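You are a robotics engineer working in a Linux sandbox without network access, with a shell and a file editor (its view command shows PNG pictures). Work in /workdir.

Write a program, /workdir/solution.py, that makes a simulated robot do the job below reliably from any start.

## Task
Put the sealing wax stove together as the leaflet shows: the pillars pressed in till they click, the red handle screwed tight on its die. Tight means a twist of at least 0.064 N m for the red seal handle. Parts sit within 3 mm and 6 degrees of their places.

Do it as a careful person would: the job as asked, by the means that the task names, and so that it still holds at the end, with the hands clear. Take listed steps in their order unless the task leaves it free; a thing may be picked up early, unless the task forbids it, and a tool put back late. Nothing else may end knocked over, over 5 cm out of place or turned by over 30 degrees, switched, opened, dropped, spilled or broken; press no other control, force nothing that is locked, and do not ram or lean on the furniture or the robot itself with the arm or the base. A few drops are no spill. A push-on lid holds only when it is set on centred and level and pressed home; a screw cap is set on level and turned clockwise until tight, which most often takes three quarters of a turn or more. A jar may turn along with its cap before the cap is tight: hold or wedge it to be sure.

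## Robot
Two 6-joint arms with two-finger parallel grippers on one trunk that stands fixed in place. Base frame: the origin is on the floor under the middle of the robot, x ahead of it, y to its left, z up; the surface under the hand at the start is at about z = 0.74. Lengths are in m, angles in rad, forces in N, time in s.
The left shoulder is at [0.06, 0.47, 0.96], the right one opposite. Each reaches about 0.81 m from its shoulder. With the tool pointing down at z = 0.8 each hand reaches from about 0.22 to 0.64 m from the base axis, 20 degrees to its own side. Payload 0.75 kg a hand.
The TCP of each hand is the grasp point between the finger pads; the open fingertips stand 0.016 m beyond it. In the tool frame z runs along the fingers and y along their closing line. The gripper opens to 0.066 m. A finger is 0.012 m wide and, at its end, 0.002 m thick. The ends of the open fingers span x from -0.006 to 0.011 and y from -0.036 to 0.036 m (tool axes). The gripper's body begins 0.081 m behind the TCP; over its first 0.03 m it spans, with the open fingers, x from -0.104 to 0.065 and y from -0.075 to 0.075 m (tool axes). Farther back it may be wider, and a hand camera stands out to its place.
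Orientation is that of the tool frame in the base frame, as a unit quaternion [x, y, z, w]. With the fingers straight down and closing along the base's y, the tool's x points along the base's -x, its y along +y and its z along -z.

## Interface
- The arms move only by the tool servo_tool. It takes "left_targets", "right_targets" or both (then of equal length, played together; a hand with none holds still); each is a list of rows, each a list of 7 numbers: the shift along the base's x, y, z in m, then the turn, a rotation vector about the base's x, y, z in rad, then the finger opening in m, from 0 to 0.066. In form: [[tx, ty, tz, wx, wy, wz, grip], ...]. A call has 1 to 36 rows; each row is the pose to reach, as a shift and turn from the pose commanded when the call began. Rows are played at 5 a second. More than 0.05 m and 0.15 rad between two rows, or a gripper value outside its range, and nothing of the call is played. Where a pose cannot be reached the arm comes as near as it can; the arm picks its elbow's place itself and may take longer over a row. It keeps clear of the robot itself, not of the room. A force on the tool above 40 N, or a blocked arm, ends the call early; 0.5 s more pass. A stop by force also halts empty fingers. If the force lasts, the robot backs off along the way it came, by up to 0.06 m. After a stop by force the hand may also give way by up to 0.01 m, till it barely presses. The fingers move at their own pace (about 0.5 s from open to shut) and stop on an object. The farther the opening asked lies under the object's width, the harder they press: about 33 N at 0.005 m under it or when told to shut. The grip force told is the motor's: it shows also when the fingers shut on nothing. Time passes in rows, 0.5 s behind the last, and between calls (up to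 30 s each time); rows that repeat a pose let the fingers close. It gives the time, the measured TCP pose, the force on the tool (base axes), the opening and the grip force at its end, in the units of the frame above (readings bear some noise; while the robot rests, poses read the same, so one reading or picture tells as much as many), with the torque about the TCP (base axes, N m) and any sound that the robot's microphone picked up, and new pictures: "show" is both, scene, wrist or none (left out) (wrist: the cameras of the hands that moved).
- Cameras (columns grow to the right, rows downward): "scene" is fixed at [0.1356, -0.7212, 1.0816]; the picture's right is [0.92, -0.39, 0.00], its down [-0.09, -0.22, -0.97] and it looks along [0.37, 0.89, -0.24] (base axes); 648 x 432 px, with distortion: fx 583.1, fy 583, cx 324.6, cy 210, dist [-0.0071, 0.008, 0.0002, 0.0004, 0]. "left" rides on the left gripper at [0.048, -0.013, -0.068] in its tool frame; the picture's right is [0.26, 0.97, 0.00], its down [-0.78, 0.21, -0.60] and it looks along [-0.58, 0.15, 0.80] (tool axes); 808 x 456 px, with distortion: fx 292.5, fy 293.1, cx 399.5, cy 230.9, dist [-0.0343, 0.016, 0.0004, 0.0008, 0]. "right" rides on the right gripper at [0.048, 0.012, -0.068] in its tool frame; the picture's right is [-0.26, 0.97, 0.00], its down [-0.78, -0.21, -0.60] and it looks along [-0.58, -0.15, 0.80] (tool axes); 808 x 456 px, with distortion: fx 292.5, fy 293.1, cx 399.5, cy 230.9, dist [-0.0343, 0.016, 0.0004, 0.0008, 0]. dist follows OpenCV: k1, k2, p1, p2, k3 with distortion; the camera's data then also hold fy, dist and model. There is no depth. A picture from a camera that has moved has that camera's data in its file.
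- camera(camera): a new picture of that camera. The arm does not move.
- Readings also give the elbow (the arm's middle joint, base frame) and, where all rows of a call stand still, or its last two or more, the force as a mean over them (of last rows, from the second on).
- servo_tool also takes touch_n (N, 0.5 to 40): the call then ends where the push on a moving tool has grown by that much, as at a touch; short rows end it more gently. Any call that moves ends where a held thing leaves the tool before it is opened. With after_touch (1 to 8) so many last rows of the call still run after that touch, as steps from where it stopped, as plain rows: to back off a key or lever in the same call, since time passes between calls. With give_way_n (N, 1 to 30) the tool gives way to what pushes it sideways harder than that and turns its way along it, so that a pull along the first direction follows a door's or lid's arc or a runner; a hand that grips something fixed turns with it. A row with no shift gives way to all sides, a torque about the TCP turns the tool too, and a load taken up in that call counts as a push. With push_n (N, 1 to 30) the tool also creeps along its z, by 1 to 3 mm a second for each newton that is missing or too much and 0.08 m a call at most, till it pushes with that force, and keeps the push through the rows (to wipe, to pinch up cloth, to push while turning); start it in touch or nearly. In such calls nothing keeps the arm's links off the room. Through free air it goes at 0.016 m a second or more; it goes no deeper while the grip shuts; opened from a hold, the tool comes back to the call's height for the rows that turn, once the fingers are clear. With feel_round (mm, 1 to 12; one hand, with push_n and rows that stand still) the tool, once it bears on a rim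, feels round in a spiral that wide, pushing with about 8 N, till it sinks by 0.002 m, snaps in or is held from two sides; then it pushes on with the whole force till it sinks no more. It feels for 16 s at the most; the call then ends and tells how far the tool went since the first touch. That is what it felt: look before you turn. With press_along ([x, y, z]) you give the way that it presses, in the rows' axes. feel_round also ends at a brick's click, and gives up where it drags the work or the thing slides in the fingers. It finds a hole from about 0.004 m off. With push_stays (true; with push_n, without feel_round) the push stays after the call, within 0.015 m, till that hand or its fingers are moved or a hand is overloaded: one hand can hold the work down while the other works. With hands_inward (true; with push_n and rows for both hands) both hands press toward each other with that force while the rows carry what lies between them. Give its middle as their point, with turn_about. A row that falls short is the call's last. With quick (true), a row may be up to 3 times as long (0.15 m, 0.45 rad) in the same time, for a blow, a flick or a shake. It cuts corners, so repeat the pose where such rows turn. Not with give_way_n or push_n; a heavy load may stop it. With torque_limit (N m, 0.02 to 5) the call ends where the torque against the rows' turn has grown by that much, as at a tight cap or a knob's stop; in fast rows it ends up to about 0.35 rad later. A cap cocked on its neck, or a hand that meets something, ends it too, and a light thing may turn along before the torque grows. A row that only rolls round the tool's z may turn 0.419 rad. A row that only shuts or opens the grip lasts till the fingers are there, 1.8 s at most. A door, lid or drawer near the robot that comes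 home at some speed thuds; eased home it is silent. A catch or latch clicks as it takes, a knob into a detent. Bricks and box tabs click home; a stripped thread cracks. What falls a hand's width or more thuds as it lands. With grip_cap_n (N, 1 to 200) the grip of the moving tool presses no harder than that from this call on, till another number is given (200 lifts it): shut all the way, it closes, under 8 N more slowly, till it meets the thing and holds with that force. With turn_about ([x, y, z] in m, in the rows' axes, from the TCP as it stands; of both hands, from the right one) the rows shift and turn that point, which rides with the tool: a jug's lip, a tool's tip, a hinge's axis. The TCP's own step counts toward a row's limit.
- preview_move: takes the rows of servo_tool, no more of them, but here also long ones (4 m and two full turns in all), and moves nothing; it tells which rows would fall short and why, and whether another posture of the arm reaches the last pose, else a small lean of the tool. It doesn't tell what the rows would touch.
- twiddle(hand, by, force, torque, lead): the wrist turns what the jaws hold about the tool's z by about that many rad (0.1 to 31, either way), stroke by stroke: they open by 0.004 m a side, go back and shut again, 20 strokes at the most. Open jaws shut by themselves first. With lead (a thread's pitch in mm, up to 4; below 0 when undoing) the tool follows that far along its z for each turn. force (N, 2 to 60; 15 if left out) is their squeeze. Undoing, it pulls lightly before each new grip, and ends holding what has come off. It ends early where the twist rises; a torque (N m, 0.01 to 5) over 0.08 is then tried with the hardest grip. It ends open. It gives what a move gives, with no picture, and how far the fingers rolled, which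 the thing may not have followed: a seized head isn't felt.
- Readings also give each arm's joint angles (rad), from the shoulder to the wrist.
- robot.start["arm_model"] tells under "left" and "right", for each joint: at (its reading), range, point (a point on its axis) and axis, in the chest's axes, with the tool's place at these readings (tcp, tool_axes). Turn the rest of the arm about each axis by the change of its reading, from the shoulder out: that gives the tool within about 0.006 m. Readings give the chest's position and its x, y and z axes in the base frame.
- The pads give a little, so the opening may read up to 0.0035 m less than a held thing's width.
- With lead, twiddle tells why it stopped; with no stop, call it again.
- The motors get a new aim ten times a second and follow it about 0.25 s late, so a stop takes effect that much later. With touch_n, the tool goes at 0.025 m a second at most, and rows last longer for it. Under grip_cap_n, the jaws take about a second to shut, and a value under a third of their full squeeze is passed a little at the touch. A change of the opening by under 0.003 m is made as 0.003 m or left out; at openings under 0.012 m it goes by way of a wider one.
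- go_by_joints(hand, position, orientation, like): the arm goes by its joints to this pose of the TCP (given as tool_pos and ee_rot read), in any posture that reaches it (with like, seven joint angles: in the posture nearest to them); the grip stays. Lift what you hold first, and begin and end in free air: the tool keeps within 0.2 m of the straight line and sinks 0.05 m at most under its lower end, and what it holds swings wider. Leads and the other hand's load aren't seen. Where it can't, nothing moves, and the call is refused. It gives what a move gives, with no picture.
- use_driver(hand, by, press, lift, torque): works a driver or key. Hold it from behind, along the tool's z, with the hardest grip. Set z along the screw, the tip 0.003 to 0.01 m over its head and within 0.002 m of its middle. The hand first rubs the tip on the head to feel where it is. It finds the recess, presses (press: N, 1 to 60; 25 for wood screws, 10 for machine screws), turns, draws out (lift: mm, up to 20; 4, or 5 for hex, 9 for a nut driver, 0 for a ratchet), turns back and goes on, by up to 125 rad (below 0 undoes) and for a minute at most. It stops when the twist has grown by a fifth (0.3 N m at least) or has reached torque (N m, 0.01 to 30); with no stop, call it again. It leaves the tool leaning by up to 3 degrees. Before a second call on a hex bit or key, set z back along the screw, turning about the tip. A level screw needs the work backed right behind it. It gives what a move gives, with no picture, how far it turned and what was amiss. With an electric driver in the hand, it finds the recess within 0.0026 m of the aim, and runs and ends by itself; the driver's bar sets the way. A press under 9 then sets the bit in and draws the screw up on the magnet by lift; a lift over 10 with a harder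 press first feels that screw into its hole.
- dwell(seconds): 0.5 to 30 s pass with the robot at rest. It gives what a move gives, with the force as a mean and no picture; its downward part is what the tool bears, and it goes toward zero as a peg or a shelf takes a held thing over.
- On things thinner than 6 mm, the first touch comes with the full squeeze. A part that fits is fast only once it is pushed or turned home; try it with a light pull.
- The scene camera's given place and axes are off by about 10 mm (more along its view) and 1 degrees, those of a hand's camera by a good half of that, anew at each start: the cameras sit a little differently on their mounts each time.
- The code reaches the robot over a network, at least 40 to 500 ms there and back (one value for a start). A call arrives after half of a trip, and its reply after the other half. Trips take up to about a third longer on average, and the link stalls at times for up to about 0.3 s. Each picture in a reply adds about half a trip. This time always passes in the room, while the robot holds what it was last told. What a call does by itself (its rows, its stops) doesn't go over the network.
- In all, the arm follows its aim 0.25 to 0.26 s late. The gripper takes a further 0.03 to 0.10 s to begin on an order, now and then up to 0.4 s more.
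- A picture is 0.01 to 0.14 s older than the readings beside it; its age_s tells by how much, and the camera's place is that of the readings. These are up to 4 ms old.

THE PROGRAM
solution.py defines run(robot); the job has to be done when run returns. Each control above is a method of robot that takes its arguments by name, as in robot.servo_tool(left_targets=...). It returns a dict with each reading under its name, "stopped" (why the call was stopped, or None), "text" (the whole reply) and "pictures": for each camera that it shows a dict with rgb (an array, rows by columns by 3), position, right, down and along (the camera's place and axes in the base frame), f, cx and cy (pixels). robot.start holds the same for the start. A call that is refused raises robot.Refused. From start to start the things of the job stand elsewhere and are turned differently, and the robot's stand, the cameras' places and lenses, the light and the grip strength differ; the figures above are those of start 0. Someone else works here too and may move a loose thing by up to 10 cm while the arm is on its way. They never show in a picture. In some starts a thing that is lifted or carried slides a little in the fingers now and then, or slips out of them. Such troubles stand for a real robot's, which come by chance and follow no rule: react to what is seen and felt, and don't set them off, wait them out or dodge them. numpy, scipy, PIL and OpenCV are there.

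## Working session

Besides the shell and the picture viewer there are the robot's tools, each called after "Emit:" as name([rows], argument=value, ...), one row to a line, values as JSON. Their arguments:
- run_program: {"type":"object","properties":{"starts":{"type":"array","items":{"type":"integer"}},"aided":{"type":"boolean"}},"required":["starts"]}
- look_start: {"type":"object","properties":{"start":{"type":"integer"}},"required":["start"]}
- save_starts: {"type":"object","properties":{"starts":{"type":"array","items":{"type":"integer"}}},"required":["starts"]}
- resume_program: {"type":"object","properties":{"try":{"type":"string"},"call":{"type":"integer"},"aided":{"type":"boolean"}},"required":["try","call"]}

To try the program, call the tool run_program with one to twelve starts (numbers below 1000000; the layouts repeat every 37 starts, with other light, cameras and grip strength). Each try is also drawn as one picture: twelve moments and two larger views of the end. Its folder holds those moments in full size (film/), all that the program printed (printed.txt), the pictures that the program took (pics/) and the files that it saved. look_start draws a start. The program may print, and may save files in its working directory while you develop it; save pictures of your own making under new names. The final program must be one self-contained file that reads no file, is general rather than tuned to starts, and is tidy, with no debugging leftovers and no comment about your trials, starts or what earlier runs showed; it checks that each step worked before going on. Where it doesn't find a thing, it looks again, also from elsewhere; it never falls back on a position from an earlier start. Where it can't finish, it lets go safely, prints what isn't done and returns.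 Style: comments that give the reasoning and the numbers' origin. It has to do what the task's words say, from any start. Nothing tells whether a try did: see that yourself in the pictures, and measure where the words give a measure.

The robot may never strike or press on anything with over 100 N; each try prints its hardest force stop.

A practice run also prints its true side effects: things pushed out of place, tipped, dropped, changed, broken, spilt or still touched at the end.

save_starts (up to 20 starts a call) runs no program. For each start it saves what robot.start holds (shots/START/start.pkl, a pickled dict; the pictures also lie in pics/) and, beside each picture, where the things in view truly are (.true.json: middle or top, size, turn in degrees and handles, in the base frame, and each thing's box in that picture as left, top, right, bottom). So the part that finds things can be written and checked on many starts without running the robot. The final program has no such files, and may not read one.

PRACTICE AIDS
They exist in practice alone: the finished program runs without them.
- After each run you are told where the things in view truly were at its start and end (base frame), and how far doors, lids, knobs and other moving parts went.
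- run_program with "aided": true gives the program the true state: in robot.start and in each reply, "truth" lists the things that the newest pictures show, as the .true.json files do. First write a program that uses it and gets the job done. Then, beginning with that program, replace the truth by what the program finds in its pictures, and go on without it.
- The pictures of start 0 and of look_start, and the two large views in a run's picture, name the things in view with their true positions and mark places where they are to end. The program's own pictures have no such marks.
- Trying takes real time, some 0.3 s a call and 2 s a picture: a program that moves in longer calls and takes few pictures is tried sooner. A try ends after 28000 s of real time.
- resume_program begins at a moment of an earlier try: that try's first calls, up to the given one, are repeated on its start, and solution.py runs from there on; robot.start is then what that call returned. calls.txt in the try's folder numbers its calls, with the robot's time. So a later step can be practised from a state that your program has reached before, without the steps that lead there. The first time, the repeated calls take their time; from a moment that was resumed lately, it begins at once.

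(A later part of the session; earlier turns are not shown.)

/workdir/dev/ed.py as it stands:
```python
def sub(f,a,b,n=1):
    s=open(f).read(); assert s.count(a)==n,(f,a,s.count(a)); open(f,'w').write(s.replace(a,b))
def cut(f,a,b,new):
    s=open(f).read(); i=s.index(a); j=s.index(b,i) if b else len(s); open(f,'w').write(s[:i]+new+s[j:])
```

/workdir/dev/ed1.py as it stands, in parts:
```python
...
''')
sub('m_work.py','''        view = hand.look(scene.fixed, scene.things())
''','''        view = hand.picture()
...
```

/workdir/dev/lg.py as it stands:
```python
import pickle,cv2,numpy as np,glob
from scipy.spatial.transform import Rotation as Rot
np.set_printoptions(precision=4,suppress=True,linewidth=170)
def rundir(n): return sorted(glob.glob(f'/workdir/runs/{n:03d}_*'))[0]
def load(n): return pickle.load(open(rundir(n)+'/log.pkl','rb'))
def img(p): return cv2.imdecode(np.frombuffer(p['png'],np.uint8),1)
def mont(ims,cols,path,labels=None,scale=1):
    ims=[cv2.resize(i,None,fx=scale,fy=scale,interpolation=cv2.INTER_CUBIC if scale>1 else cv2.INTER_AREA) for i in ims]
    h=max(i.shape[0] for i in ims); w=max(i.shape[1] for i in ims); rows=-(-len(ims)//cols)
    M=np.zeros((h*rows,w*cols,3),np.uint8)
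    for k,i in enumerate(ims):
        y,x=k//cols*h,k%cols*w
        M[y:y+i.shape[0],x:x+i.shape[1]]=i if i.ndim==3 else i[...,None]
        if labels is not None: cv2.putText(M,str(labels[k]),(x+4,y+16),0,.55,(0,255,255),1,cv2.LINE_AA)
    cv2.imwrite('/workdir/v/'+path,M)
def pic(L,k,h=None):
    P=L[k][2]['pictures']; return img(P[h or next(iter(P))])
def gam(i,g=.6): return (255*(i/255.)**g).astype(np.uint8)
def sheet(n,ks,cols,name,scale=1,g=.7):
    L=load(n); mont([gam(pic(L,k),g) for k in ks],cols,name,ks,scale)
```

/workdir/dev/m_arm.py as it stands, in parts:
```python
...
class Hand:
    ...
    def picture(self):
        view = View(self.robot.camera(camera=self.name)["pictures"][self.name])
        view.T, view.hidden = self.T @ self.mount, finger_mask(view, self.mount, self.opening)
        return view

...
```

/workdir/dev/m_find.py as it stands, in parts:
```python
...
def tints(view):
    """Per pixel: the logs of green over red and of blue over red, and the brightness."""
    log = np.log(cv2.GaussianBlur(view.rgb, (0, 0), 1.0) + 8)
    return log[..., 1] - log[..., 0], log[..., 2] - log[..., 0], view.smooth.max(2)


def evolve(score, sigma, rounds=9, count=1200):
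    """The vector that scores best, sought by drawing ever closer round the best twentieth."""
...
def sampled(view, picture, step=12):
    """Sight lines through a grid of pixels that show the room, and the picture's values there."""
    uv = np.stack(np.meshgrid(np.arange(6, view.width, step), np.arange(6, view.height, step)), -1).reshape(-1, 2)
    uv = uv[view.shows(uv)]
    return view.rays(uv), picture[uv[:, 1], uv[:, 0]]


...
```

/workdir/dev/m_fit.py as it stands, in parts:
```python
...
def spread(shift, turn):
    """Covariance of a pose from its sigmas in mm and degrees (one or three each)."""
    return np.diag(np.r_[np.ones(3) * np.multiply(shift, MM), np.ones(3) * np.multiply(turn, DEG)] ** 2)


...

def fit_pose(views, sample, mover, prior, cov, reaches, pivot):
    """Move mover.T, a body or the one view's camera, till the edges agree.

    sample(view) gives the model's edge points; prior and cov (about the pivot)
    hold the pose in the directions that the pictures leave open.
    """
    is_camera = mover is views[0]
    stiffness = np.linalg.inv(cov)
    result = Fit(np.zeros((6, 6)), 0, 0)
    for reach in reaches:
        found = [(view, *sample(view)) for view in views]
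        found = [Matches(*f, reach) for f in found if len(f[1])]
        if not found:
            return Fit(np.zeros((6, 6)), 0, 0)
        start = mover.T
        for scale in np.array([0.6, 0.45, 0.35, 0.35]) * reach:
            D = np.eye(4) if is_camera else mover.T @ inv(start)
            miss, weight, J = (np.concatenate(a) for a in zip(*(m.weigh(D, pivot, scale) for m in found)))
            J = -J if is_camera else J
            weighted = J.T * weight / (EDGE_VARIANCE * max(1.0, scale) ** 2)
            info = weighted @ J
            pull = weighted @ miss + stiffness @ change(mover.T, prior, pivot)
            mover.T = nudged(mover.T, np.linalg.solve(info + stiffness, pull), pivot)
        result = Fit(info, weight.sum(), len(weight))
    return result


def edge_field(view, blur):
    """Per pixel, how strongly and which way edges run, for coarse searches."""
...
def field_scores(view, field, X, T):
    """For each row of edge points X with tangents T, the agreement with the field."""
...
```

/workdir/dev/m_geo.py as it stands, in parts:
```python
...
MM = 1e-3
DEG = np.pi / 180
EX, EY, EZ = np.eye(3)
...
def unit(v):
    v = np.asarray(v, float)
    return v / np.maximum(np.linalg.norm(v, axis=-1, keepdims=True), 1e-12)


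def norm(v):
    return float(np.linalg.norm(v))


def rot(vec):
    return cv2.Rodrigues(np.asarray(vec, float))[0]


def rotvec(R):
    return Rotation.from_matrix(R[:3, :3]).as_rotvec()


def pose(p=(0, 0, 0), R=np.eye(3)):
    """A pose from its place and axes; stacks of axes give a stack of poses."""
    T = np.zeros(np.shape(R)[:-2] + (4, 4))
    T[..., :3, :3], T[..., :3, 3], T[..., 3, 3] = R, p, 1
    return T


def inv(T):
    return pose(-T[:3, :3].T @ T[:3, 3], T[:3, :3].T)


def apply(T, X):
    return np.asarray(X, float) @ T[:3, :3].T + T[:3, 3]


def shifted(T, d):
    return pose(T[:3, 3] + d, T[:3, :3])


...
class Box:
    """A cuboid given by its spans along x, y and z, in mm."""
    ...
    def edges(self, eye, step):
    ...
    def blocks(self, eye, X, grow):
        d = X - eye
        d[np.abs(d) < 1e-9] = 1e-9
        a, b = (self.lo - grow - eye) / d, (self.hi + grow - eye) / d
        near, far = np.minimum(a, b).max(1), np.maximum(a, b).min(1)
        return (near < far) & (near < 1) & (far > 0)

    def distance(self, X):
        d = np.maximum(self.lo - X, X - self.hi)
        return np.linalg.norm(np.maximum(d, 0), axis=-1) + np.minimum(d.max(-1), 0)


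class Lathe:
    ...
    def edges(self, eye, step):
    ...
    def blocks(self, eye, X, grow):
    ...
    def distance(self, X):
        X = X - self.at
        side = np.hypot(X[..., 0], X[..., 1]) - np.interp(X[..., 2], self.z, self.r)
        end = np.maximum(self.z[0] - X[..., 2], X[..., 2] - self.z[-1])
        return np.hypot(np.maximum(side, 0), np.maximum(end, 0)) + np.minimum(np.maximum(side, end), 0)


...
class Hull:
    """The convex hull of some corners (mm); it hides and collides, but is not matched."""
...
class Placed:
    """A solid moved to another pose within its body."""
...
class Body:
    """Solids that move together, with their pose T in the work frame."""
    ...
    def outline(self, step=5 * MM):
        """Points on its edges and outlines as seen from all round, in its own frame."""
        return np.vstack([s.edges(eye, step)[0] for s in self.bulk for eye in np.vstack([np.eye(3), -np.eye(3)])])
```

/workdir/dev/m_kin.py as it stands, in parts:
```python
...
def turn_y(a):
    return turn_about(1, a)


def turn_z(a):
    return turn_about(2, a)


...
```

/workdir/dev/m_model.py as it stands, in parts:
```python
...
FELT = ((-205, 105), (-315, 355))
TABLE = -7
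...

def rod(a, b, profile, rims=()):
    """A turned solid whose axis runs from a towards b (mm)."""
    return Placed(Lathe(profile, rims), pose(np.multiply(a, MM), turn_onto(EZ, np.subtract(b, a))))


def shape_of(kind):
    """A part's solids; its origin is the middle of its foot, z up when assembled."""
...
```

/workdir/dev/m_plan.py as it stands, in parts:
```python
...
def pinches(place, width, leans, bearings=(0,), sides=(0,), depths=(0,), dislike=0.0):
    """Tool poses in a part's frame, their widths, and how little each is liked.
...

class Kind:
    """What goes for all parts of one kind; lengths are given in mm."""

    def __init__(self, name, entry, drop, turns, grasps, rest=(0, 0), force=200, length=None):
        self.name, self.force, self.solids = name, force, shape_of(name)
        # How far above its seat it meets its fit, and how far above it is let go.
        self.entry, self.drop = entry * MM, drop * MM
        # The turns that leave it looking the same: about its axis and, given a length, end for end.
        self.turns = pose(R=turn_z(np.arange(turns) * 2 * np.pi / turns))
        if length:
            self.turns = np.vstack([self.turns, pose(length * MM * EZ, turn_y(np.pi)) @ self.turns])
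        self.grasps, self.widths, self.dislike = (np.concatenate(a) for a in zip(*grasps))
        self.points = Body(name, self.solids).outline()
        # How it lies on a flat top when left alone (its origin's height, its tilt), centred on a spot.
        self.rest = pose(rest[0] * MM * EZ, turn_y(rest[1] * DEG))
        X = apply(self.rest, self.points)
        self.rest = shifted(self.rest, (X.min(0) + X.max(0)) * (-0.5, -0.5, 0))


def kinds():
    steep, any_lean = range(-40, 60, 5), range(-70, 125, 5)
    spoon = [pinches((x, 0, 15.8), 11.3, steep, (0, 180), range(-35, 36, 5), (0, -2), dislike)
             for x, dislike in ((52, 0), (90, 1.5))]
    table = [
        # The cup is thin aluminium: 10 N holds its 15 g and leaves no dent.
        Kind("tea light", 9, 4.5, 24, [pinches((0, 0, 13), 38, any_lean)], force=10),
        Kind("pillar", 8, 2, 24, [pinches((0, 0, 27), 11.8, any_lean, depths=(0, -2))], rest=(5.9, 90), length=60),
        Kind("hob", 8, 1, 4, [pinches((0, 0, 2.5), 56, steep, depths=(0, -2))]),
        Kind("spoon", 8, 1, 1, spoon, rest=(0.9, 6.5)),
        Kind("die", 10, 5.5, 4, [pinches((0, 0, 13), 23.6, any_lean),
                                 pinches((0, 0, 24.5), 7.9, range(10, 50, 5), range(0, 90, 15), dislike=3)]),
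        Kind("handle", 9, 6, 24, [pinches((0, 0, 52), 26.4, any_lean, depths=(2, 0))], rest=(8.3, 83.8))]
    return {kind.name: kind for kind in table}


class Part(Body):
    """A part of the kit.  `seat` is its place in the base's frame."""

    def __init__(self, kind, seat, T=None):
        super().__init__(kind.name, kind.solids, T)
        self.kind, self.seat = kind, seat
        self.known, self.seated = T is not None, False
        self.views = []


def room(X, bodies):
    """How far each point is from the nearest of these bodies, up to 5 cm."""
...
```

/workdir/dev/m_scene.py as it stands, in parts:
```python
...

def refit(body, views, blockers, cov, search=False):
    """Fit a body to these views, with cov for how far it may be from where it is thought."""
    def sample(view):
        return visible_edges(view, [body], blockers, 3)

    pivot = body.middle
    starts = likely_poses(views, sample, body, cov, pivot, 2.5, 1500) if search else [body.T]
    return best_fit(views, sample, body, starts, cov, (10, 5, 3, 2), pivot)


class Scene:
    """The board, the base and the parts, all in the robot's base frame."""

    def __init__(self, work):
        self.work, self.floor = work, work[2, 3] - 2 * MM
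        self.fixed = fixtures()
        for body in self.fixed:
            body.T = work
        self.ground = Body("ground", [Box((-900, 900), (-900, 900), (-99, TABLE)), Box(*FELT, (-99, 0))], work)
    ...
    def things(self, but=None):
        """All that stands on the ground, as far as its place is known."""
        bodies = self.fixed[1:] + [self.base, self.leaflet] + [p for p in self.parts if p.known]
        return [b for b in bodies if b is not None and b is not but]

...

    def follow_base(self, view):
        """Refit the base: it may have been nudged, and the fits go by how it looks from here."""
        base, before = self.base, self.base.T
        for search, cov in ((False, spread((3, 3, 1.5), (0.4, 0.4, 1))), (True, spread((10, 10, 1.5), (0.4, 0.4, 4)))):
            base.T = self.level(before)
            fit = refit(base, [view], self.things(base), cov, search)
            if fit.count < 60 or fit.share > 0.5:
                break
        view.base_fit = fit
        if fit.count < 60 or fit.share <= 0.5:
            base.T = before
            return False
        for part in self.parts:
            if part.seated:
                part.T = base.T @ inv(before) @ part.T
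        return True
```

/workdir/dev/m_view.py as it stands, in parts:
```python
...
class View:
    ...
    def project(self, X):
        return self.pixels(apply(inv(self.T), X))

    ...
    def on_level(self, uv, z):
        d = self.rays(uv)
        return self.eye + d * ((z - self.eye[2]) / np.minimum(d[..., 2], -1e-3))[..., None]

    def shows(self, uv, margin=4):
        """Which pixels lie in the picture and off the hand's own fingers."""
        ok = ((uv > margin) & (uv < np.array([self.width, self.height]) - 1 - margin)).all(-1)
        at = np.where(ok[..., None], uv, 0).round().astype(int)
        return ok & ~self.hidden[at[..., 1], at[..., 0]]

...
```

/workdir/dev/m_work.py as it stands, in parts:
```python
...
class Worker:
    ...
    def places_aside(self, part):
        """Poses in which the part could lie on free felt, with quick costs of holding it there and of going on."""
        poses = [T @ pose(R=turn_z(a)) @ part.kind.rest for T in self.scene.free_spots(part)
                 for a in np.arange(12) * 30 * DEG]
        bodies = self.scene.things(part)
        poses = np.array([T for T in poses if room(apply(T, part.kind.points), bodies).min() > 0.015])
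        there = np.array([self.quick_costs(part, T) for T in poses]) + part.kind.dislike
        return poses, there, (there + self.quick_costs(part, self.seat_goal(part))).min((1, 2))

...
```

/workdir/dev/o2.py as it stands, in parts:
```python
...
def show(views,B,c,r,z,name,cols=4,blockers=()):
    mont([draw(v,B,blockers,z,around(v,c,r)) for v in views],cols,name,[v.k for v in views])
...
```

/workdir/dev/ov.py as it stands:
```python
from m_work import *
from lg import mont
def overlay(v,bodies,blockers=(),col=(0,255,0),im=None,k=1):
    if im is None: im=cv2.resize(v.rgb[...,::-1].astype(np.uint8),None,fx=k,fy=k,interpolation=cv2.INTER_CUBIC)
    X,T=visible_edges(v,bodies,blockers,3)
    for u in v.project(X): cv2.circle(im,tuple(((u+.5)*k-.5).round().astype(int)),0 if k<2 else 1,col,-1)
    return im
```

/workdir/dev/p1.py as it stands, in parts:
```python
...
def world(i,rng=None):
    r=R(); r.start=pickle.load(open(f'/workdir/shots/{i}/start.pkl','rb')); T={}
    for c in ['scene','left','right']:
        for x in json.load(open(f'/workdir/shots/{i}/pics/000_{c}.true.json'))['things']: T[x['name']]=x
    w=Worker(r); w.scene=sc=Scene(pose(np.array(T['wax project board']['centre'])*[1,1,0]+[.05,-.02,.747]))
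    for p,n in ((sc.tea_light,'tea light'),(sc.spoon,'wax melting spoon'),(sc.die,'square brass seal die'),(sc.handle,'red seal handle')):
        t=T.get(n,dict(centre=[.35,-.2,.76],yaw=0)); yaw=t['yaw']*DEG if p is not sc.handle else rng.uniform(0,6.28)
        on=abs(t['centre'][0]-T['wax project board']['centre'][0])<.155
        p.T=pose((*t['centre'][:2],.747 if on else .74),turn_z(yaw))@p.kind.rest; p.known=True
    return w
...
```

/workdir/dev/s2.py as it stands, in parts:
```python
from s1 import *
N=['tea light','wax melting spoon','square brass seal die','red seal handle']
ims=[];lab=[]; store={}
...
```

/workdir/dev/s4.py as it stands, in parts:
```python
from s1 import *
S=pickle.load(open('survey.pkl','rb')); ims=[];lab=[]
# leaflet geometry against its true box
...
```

View /workdir/v/a.png

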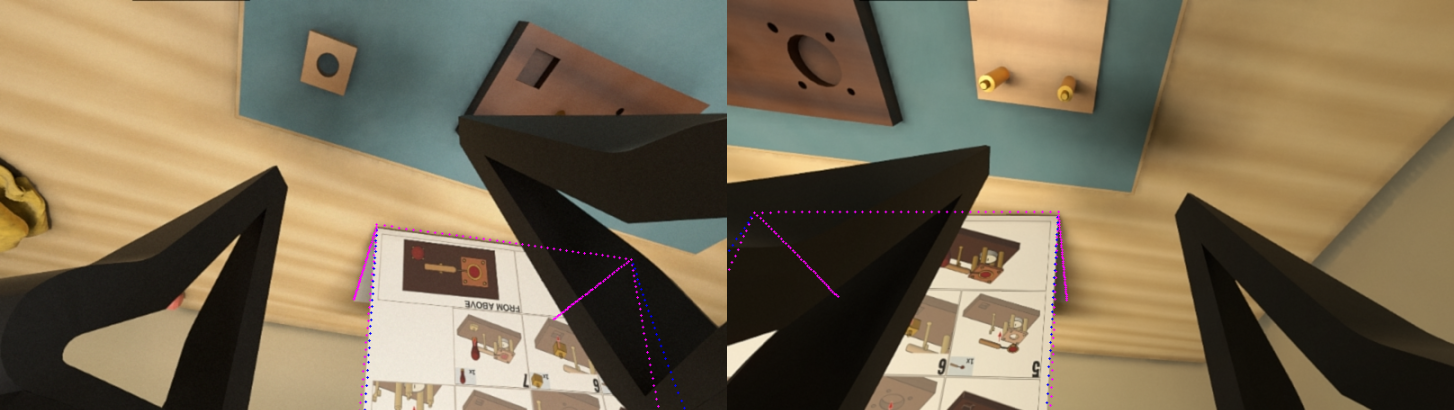

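```bash
cd /workdir/dev; python - <<'E'
from ed import *
sub('m_model.py','''def rod(a, b''','''LEAFLET = (297, 210, 63 * DEG)  # an A3 sheet, its half width, and how steeply it stands


def leaflet_shape():
    """The leaflet and its prop; the origin is the middle of the sheet's lower edge."""
    length, half, slope = LEAFLET
    side = [(0, 0), (length * np.cos(slope), length * np.sin(slope)), (193, 0)]
    return [Placed(Box((0, length), (-half, half), (-0.01, 0)), pose(R=rot(-slope * EY))),
            Hull([(x, y, z) for x, z in side for y in (-half, half)])]


def rod(a, b''')
cut('m_plan.py','class Kind:','class Part(','''class Kind:
    """What goes for all parts of one kind; lengths are given in mm.

    entry: how far above its seat it meets its fit; drop: how far above it is let go;
    turns, length: how often it looks the same about its axis, and end for end;
    rests: how it may lie on a flat top, as its origin's height and its tilt, the usual way first;
    key, colour: the point by which it is spotted, and the colour there.
    """

    def __init__(self, name, entry, drop, turns, grasps, rests, key, colour, force=200, length=None):
        self.name, self.force, self.solids = name, force, shape_of(name)
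        self.entry, self.drop, self.key, self.colour = entry * MM, drop * MM, np.multiply(key, MM), colour
        self.turns = pose(R=turn_z(np.arange(turns) * 2 * np.pi / turns))
        if length:
            self.turns = np.vstack([self.turns, pose(length * MM * EZ, turn_y(np.pi)) @ self.turns])
        self.grasps, self.widths, self.dislike = (np.concatenate(a) for a in zip(*grasps))
        self.points = Body(name, self.solids).outline()
        self.rests = []
        for height, tilt in rests:
            T = pose(height * MM * EZ, turn_y(tilt * DEG))
            X = apply(T, self.points)
            self.rests.append(shifted(T, (X.min(0) + X.max(0)) * (-0.5, -0.5, 0)))


def kinds():
    steep, any_lean = range(-40, 60, 5), range(-70, 125, 5)
    spoon = [pinches((x, 0, 15.8), 11.3, steep, (0, 180), range(-35, 36, 5), (0, -2), dislike)
             for x, dislike in ((52, 0), (90, 1.5))]
    die = [pinches((0, 0, 13), 23.6, any_lean), pinches((0, 0, 24.5), 7.9, range(10, 50, 5), range(0, 90, 15), dislike=3)]
    table = [
        # The cup is thin aluminium: 10 N holds its 15 g and leaves no dent.
        Kind("tea light", 9, 4.5, 24, [pinches((0, 0, 13), 38, any_lean)], [(0, 0), (19, 90)], (0, 0, 20), "odd", force=10),
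        Kind("pillar", 8, 2, 24, [pinches((0, 0, 27), 11.8, any_lean, depths=(0, -2))], [(5.9, 90)], (0, 0, 30), "odd", length=60),
        Kind("hob", 8, 1, 4, [pinches((0, 0, 2.5), 56, steep, depths=(0, -2))], [(0, 0)], (20, 0, 5), "odd", length=5),
        Kind("spoon", 8, 1, 1, spoon, [(0.9, 6.5)], (0, 0, 11), "red"),
        Kind("die", 10, 5.5, 4, die, [(0, 0), (11.8, 90)], (0, 0, 12), "odd"),
        Kind("handle", 9, 6, 24, [pinches((0, 0, 52), 26.4, any_lean, depths=(2, 0))], [(8.3, 83.8), (0, 0)], (0, 0, 50), "red")]
    return {kind.name: kind for kind in table}


''')
sub('m_work.py','part.kind.rest for T','part.kind.rests[0] for T')
for f in ('p1.py','x_run.py'):
    s=open(f).read().replace('.rest[','.rests[0][').replace('kind.rest;','kind.rests[0];'); open(f,'w').write(s)
sub('m_scene.py','''    def follow_base(self, view):''','''    def patches(self, view, but):
        """Patches of pixels, by colour, that are neither felt nor table nor a thing whose place is known."""
        green, blue, bright = tints(view)
        uv = np.stack(np.meshgrid(np.arange(0, view.width, 2), np.arange(0, view.height, 2)), -1)
        X = view.on_level(uv, self.floor)
        x, y, _ = np.moveaxis(apply(inv(self.work), X) / MM, -1, 0)
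        off_felt = np.max([FELT[0][0] - x, x - FELT[0][1], FELT[1][0] - y, y - FELT[1][1]], axis=0)
        tint = np.dstack([green, blue])[::2, ::2]
        odd = seen = view.shows(uv) & (bright[::2, ::2] > 40) & (off_felt < SEARCH_MARGIN)
        # Shadows shift a tint by up to 0.1 and 0.2; near the felt's edge either ground may show.
        for side in (-1, 1):
            ground = seen & (side * off_felt > 10) & (side * off_felt < 100)
            if ground.any():
                like = np.linalg.norm((tint - np.median(tint[ground], 0)) / (0.13, 0.22), axis=2) < 1
                odd = odd & ~(like & (side * off_felt > -10))
        for body in self.things(but):
            odd[odd] = ~body.blocks(view.eye, X[odd], 2 * MM)
        found = {}
        for colour, mask in (("odd", odd), ("red", odd & (tint[..., 0] < -0.5))):
            mask = cv2.morphologyEx(mask.astype(np.uint8), cv2.MORPH_OPEN, np.ones((3, 3), np.uint8))
            count, label = cv2.connectedComponents(mask)
            found[colour] = [uv[label == k] for k in range(1, count)]
        view.odd = odd
        return found

    def settle(self, body, points, eye):
        """One picture hardly tells how far off a thing is: slide it along the sight line till it rests."""
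        sight = body.middle - eye
        for _ in range(3):
            gap = room(apply(body.T, points), [self.ground] + self.things(body)).min()
            body.T = shifted(body.T, sight * np.clip(gap, -0.01, 0.01) / abs(sight[2]))

    def match(self, view, field, part, patch):
        """Lay the part on a patch of pixels every way it can rest; tells how well the best way fits, and how much of it shows."""
        kind, tries = part.kind, []
        level = self.floor + 2 * MM + (TABLE * MM if self.ground.distance(view.on_level(patch.mean(0), self.floor)) > 0 else 0)
        patch = patch[::1 + len(patch) // 150]
        for rest in kind.rests:
            arm = np.linalg.norm((apply(rest, kind.points) - apply(rest, kind.key))[:, :2], axis=1).max()
            keys = view.on_level(patch, level + apply(rest, kind.key)[2])
            # Headings are tried so close that no end of it moves by over 7 mm between them.
            for R in turn_z(np.linspace(0, 2 * np.pi, int(2 * np.pi * arm / (7 * MM)), endpoint=False)) @ rest[:3, :3]:
                part.T = pose(keys.mean(0) - R @ kind.key, R)
                X, T = part.edges(view.eye, 3 * MM)
                shown = ~part.blocks(view.eye, X)
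                scores = field_scores(view, field, X[shown] + (keys - keys.mean(0))[:, None], T[shown]) / shown.sum()
                tries.append((scores.max(), pose(keys[scores.argmax()] - R @ kind.key, R)))
        fits = []
        for _, part.T in sorted(tries, key=lambda t: -t[0])[:4]:
            for _ in range(2):
                fit = refit(part, [view], self.things(part), spread((4, 4, 2), (8, 8, 8)), reaches=(5, 3, 2))
                self.settle(part, kind.points, view.eye)
            fits.append((fit.hits * fit.share, fit.share, part.T))
        _, share, part.T = max(fits, key=lambda f: f[0])
        return share, view.shows(view.project(apply(part.T, kind.points))).mean()

    def find_leaflet(self, views):
        """It stands behind the board, and its paper is bluer than the table but not green like the felt."""
        length, half, slope = LEAFLET
        sheet, seen = rot(-slope * EY), []
        for view in views:
            green, blue, _ = tints(view)
            rays, (green, blue) = (lambda r, t: (r, t.T))(*sampled(view, np.dstack([green, blue]), 8))
            paper = (green < 0.06) & (blue > np.median(blue[green < 0.06]) + 0.15)
            seen.append((view.eye, rays, np.where(paper, 1, -0.5)))
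        guess, sigma = apply(self.work, np.multiply((170, 40, TABLE), MM)), np.array([0.04, 0.1, 8 * DEG])

        def score(d):
            R, total = turn_z(d[:, 2]) @ sheet, -((d / sigma) ** 2).sum(1)
            for eye, rays, worth in seen:
                e, r = (eye - guess - d * (1, 1, 0))[:, None] @ R, rays @ R
                x, y = (e[..., k] - e[..., 2] * r[..., k] / np.minimum(r[..., 2], -1e-3) for k in (0, 1))
                total += ((x > 0) & (x < length * MM) & (np.abs(y) < half * MM)) @ worth
            return total

        d = evolve(score, sigma, count=400)
        leaflet = Body("leaflet", leaflet_shape(), pose(guess + d * (1, 1, 0), turn_z(d[2])))
        fit = refit(leaflet, views, self.things(), spread((5, 8, 0.1), (0.01, 0.01, 1.5)))
        leaflet.debug = fit, score(d[None])[0]
        self.leaflet = leaflet

    def follow_base(self, view):''')
sub('m_scene.py','''def refit(body, views, blockers, cov, search=False):''','''SEARCH_MARGIN = 200  # mm round the felt: parts lie up to 100 mm off it, and may be moved as far again


def refit(body, views, blockers, cov, search=False, reaches=(10, 5, 3, 2)):''')
sub('m_scene.py','cov, (10, 5, 3, 2), pivot)','cov, reaches, pivot)')
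E
cat > s5.py <<'E'
from s1 import *
from ov import overlay
S=pickle.load(open('survey.pkl','rb')); ims=[];lab=[]
for s in map(int,sys.argv[1:]):
    W,B,V,tr=S[s]; sc=Scene(W); sc.base.T=B; t0=time.time(); sc.find_leaflet(V[:2]); f,c=sc.leaflet.debug
    print(s,'leaflet',apply(inv(W),sc.leaflet.T[:3,3])/MM,'%.0f'%(rotvec(sc.leaflet.T)[2]/DEG),f.count,'%.2f %.0f %.1fs'%(f.share,c,time.time()-t0))
    for v in V[:2]:
        P=sc.patches(v,None); im=overlay(v,[sc.leaflet],col=(255,0,255))
        for c,col in (('odd',(0,255,0)),('red',(255,0,0))):
            for p in P[c]: im[p[:,1],p[:,0]]=col; im[p[:,1],p[:,0]+1]=col
        ims.append(im); lab.append(s)
mont(ims,2,'a.png',lab,.8)
E
python s5.py 0 4 7 10
```

```text
0 leaflet [202.3 -50.2  -7. ] 4 304 0.73 627 0.8s
4 leaflet [200.8 -11.   -7. ] -3 265 0.73 462 0.7s
7 leaflet [140.1   1.9  -7. ] 0 343 0.71 686 0.6s
10 leaflet [182.4  23.6  -7. ] -9 257 0.78 673 0.6s
```

View /workdir/v/a.png

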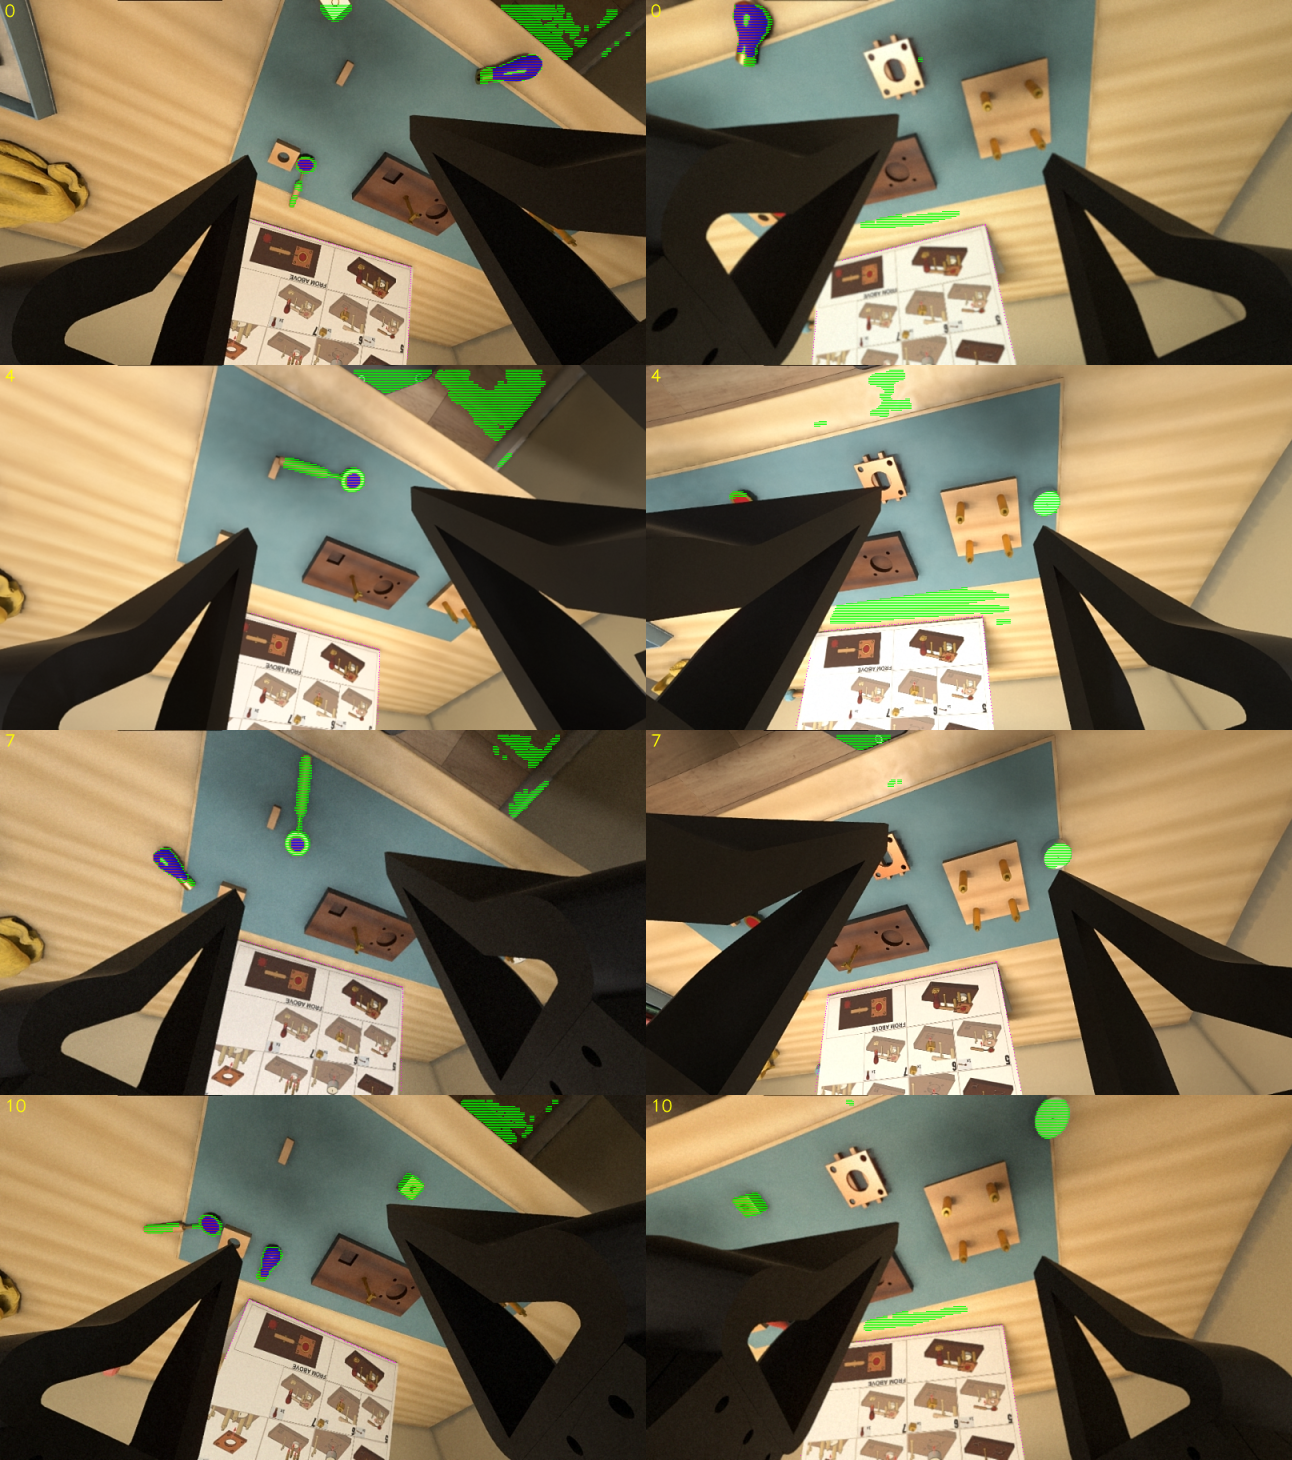

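```bash
cd /workdir/dev; python - <<'E'
from ed import *
cut('m_scene.py','    def patches(self','    def settle(','''    def patches(self, view):
        """Patches of pixels, by colour, that are neither felt nor table nor a thing whose place is known."""
        uv = np.stack(np.meshgrid(np.arange(0, view.width, 2), np.arange(0, view.height, 2)), -1)
        green, blue, bright = (picture[::2, ::2] for picture in tints(view))
        X = view.on_level(uv, self.floor)
        x, y, _ = np.moveaxis(apply(inv(self.work), X) / MM, -1, 0)
        off_felt = np.max([FELT[0][0] - x, x - FELT[0][1], FELT[1][0] - y, y - FELT[1][1]], axis=0)
        odd = seen = view.shows(uv) & (bright > 40) & (off_felt < SEARCH_MARGIN)
        for side in (-1, 1):
            ground = seen & (side * off_felt > 10) & (side * off_felt < 100)
            if ground.any():
                # Shadows shift the tints by up to 0.1 and 0.2; an overexposed red tells nothing.
                dg, db = (tint - np.median(tint[ground]) for tint in (green, blue))
                clipped = np.clip(dg, 0, None) * (bright > 245)
                like = np.hypot((dg - clipped) / 0.13, (db - clipped) / 0.22) < 1
                # Within 10 mm of the felt's edge either ground may show.
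                odd = odd & ~(like & (side * off_felt > -10))
        for body in self.things():
            odd[odd] = ~body.blocks(view.eye, X[odd], 2 * MM)
        found = {}
        for colour, mask in (("odd", odd), ("red", odd & (green < -0.5))):
            mask = cv2.morphologyEx(mask.astype(np.uint8), cv2.MORPH_OPEN, np.ones((3, 3), np.uint8))
            count, label = cv2.connectedComponents(mask)
            found[colour] = [uv[label == k] for k in range(1, count)]
        return found

''')
E
cat > s6.py <<'E'
from s1 import *
S=pickle.load(open('survey.pkl','rb'))
N=dict(tea_light='tea light',spoon='wax melting spoon',die='square brass seal die',handle='red seal handle')
res=[]
for s in map(int,sys.argv[2:]):
    W,B,V,tr=S[s]; sc=Scene(W); sc.base.T=B; sc.find_leaflet(V[:2])
    for k,v in enumerate(V):
        P=sc.patches(v); F=edge_field(v,2)
        for a,n in list(N.items())+[('pillar','none')]:
            part=getattr(sc,a) if a!='pillar' else Part(sc.pillars[0].kind,np.eye(4))
            for p in P[part.kind.colour]:
                G=v.on_level(p,sc.floor); dist=norm(G.mean(0)-v.eye); cosv=v.T[:3,2]@unit(G.mean(0)-v.eye); area=len(p)*4*(dist/292)**2*cosv**3/MM**2
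                if area<60 or area>4000: continue
                t0=time.time(); share,shown=sc.match(v,F,part,p)
                mid=apply(part.T,(part.kind.points.min(0)+part.kind.points.max(0))/2)
                err=norm(mid-tr[n]['centre'])/MM if n in tr else 999
                X=v.eye+v.rays(p)*2; cover=part.blocks(v.eye,X,1.5*MM).mean()
                near=min(tr,key=lambda m:norm(tr[m]['centre']-mid) if m in N.values() else 9); dn=norm(tr[near]['centre']-mid)/MM
                res.append((s,k,a,err,share,shown,cover,area,dist,near if dn<70 else '-',time.time()-t0,part.T))
pickle.dump(res,open(sys.argv[1],'wb'))
E
(python s6.py r_a.pkl 0 1 2 3 4 5 & python s6.py r_b.pkl 6 7 8 9 10 11; wait); cat > s7.py <<'E'
import pickle,numpy as np
R=pickle.load(open('r_a.pkl','rb'))+pickle.load(open('r_b.pkl','rb'))
for a in ('tea_light','spoon','die','handle','pillar'):
    T=[r for r in R if r[2]==a and r[3]<15 and r[5]>.85]; Fa=[r for r in R if r[2]==a and r[3]>=15 and r[5]>.85]
    print(a,'time %.2f'%np.mean([r[10] for r in T+Fa]),'true',len(T),' '.join('%d.%d:%.2f/%.1f/%d/e%.0f'%(r[0],r[1],r[4],r[6],r[7],r[3]) for r in sorted(T,key=lambda r:r[4])[:9]),'| area',[int(f([r[7] for r in T] or [0])) for f in (min,max)],'maxerr %.0f'%max([r[3] for r in T] or [0]))
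    print('    false',len(Fa),' '.join('%d.%d:%.2f/%.1f/%d/%s'%(r[0],r[1],r[4],r[6],r[7],r[9].split()[-1]) for r in sorted(Fa,key=lambda r:-r[4])[:9]))
E
python s7.py
```

```text
tea_light time 0.15 true 14 7.1:0.32/1.0/357/e12 3.1:0.56/1.0/976/e1 11.1:0.58/1.0/1134/e2 8.1:0.59/1.0/1154/e1 9.1:0.61/1.0/1148/e1 6.4:0.61/1.0/874/e1 10.1:0.64/1.0/1217/e1 11.0:0.64/1.0/1218/e1 6.1:0.65/1.0/1327/e1 | area [357, 1429] maxerr 12
    false 110 1.1:0.70/0.5/1580/- 4.0:0.59/0.8/161/- 7.0:0.59/0.5/696/- 6.0:0.57/0.0/3618/- 9.1:0.55/0.5/904/spoon 1.0:0.54/0.1/285/- 4.0:0.53/0.5/1342/- 9.0:0.51/0.6/994/spoon 6.1:0.50/0.5/823/handle
spoon time 0.61 true 15 0.4:0.35/1.0/138/e2 10.4:0.41/1.0/224/e2 8.1:0.45/1.0/288/e6 11.0:0.57/1.0/420/e4 1.0:0.61/1.0/376/e2 0.0:0.61/1.0/424/e1 10.0:0.65/1.0/462/e1 0.2:0.70/1.0/493/e1 9.4:0.71/1.0/344/e2 | area [138, 493] maxerr 6
    false 25 4.4:0.39/0.5/971/handle 4.2:0.34/0.4/997/handle 7.4:0.33/0.4/809/handle 1.0:0.32/0.8/1050/handle 5.4:0.31/0.7/911/handle 8.0:0.30/0.6/1107/handle 5.0:0.29/0.7/1057/handle 10.4:0.28/0.7/1075/handle 10.0:0.28/0.7/1013/handle
die time 0.16 true 24 8.4:0.37/1.0/793/e3 5.4:0.37/1.0/753/e5 8.0:0.39/0.9/768/e5 8.1:0.45/0.9/834/e4 4.4:0.48/1.0/694/e7 11.0:0.51/1.0/846/e2 5.0:0.55/0.9/886/e2 11.2:0.55/1.0/791/e1 11.4:0.56/1.0/706/e3 | area [583, 912] maxerr 7
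    false 120 3.4:0.54/0.5/1107/- 7.1:0.52/0.7/552/- 8.0:0.52/0.2/2543/- 4.0:0.52/1.0/161/- 1.0:0.51/0.1/1740/- 4.0:0.51/0.4/1342/- 11.0:0.49/0.3/2222/- 6.0:0.47/0.5/223/- 0.0:0.47/0.8/834/spoon
handle time 0.22 true 21 0.0:0.47/1.0/946/e7 7.4:0.54/1.0/809/e8 3.1:0.56/1.0/845/e1 1.0:0.60/1.0/1050/e1 0.1:0.62/1.0/1034/e3 5.4:0.63/1.0/911/e0 1.4:0.65/1.0/1073/e1 5.0:0.66/1.0/1057/e1 10.4:0.67/1.0/1075/e1 | area [809, 1178] maxerr 8
    false 17 9.0:0.85/1.0/315/spoon 8.0:0.83/1.0/375/spoon 4.0:0.60/1.0/328/spoon 7.0:0.52/1.0/286/spoon 0.0:0.51/1.0/424/spoon 10.2:0.47/1.0/466/spoon 6.0:0.44/1.0/379/spoon 10.4:0.41/1.0/224/handle 10.0:0.40/1.0/462/-
pillar time 0.19 true 0  | area [0, 0] maxerr 0
    false 133 3.3:0.41/0.9/203/- 8.4:0.41/0.7/382/handle 9.4:0.41/0.5/583/die 9.4:0.41/0.8/896/spoon 9.1:0.40/0.7/904/spoon 9.0:0.40/0.8/994/spoon 4.4:0.39/0.5/694/die 10.0:0.39/0.5/878/spoon 5.4:0.38/0.4/1465/handle
```

```bash
cd /workdir/dev; python - <<'E'
from ed import *
sub('m_scene.py','''        found = {}
        for colour''','''        view.odd, view.field, found = odd, edge_field(view, 2), {}
        for colour''')
cut('m_scene.py','        fits = []','    def find_leaflet','''        fits = []
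        for _, part.T in sorted(tries, key=lambda t: -t[0])[:4]:
            for _ in range(2):
                fit = refit(part, [view], self.things(part), spread((4, 4, 2), (8, 8, 8)), reaches=(5, 3, 2))
                self.settle(part, kind.points, view.eye)
            fits.append((fit.share + stands_out(view, part), part.T, fit.share))
        quality, part.T, part.share = max(fits, key=lambda f: f[0])
        return quality

''')
sub('m_scene.py','def match(self, view, field, part, patch):','def match(self, view, part, patch):')
sub('m_scene.py','; tells how well the best way fits, and how much of it shows."""','; tells how well the best way fits (0 to 2)."""')
sub('m_scene.py','field_scores(view, field, X[shown]','field_scores(view, view.field, X[shown]')
sub('m_scene.py','class Scene:','''def stands_out(view, part):
    """The share of the part's outline that is filled with odd colours, less that of a ring 3 to 7 mm round it."""
    uv = view.project(apply(part.T, part.kind.points))
    lo, hi = (np.clip(a, 0, (view.width - 1, view.height - 1)).astype(int) // 2 for a in (uv.min(0) - 20, uv.max(0) + 20))
    at = np.stack(np.meshgrid(np.arange(lo[0], hi[0] + 1), np.arange(lo[1], hi[1] + 1)), -1).reshape(-1, 2)
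    at = at[view.shows(2 * at)]
    X, odd = view.eye + view.rays(2 * at), view.odd[at[:, 1], at[:, 0]]
    inside, near, far = (part.blocks(view.eye, X, grow * MM) for grow in (0, 3, 7))
    return odd[inside].sum() / max(inside.sum(), 1) - odd[far & ~near].sum() / max((far & ~near).sum(), 1)


class Scene:''')
sub('s6.py','share,shown=sc.match(v,F,part,p)','share=sc.match(v,part,p); shown=v.shows(v.project(apply(part.T,part.kind.points))).mean()')
sub('s6.py',"X=v.eye+v.rays(p)*2; cover=part.blocks(v.eye,X,1.5*MM).mean()","cover=part.share")
E
(python s6.py r_a.pkl 0 1 2 3 4 5 & python s6.py r_b.pkl 6 7 8 9 10 11; wait); python s7.py
```

```text
tea_light time 0.15 true 14 7.1:0.65/0.3/357/e12 6.4:1.19/0.6/874/e1 3.1:1.21/0.6/976/e1 11.1:1.28/0.6/1134/e2 11.0:1.32/0.6/1218/e1 8.1:1.36/0.6/1154/e1 9.1:1.39/0.6/1148/e1 4.1:1.44/0.7/1090/e1 6.1:1.47/0.6/1327/e1 | area [357, 1429] maxerr 12
    false 102 1.1:1.35/0.7/1580/- 6.0:1.19/0.3/1809/handle 10.4:1.18/0.4/878/die 0.0:1.15/0.4/1382/handle 2.0:1.11/0.4/866/die 7.4:1.10/0.4/1411/handle 11.4:1.10/0.3/1667/handle 4.4:1.08/0.4/1412/handle 7.2:1.08/0.4/773/die
spoon time 0.61 true 15 0.4:0.85/0.3/138/e3 8.1:1.10/0.5/288/e6 10.4:1.11/0.4/224/e2 0.0:1.48/0.6/424/e1 9.0:1.51/0.8/315/e1 10.0:1.53/0.6/462/e1 11.0:1.54/0.6/420/e4 1.0:1.57/0.6/376/e2 9.4:1.63/0.7/344/e2 | area [138, 493] maxerr 6
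    false 24 5.2:0.85/0.3/1148/handle 2.4:0.73/0.2/1169/handle 8.0:0.72/0.3/1107/handle 1.0:0.72/0.2/1050/handle 3.1:0.71/0.2/845/handle 2.0:0.70/0.3/647/handle 4.4:0.63/0.4/971/handle 5.0:0.63/0.3/1057/handle 6.0:0.62/0.2/981/handle
die time 0.17 true 24 8.4:1.18/0.4/793/e3 8.0:1.23/0.4/768/e5 4.4:1.27/0.5/694/e7 5.4:1.33/0.4/753/e5 8.1:1.41/0.5/834/e3 3.0:1.42/0.7/748/e2 11.4:1.42/0.6/706/e3 11.0:1.42/0.5/846/e2 9.4:1.46/0.6/583/e2 | area [583, 912] maxerr 7
    false 116 6.0:1.33/0.4/1038/spoon 11.0:1.28/0.4/2084/spoon 4.0:1.27/0.4/2240/spoon 8.0:1.24/0.3/723/light 0.2:1.23/0.4/1670/spoon 0.0:1.22/0.5/834/spoon 0.0:1.22/0.4/1382/handle 1.0:1.22/0.4/1971/spoon 4.4:1.21/0.4/751/spoon
handle time 0.24 true 21 7.4:1.39/0.5/809/e8 0.0:1.39/0.5/946/e7 0.1:1.51/0.6/1034/e3 5.0:1.53/0.7/1057/e1 5.4:1.54/0.6/911/e0 3.1:1.55/0.6/845/e1 1.0:1.58/0.6/1050/e1 4.4:1.58/0.7/971/e2 10.4:1.59/0.7/1075/e1 | area [809, 1178] maxerr 8
    false 16 8.0:1.78/0.8/375/spoon 4.0:1.52/0.6/328/spoon 7.0:1.44/0.5/286/spoon 9.0:1.44/0.8/315/spoon 10.2:1.29/0.5/466/spoon 6.0:1.10/0.4/379/spoon 0.2:1.03/0.3/493/spoon 10.0:0.94/0.4/462/spoon 11.0:0.92/0.3/420/spoon
pillar time 0.20 true 0  | area [0, 0] maxerr 0
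    false 133 9.0:1.28/0.4/994/spoon 9.4:1.24/0.4/896/spoon 9.1:1.23/0.4/904/spoon 1.0:1.22/0.3/1971/spoon 11.0:1.18/0.3/2084/spoon 10.2:1.14/0.3/554/spoon 2.0:1.12/0.3/1225/spoon 0.2:1.12/0.3/1670/spoon 5.0:1.09/0.3/1692/spoon
```

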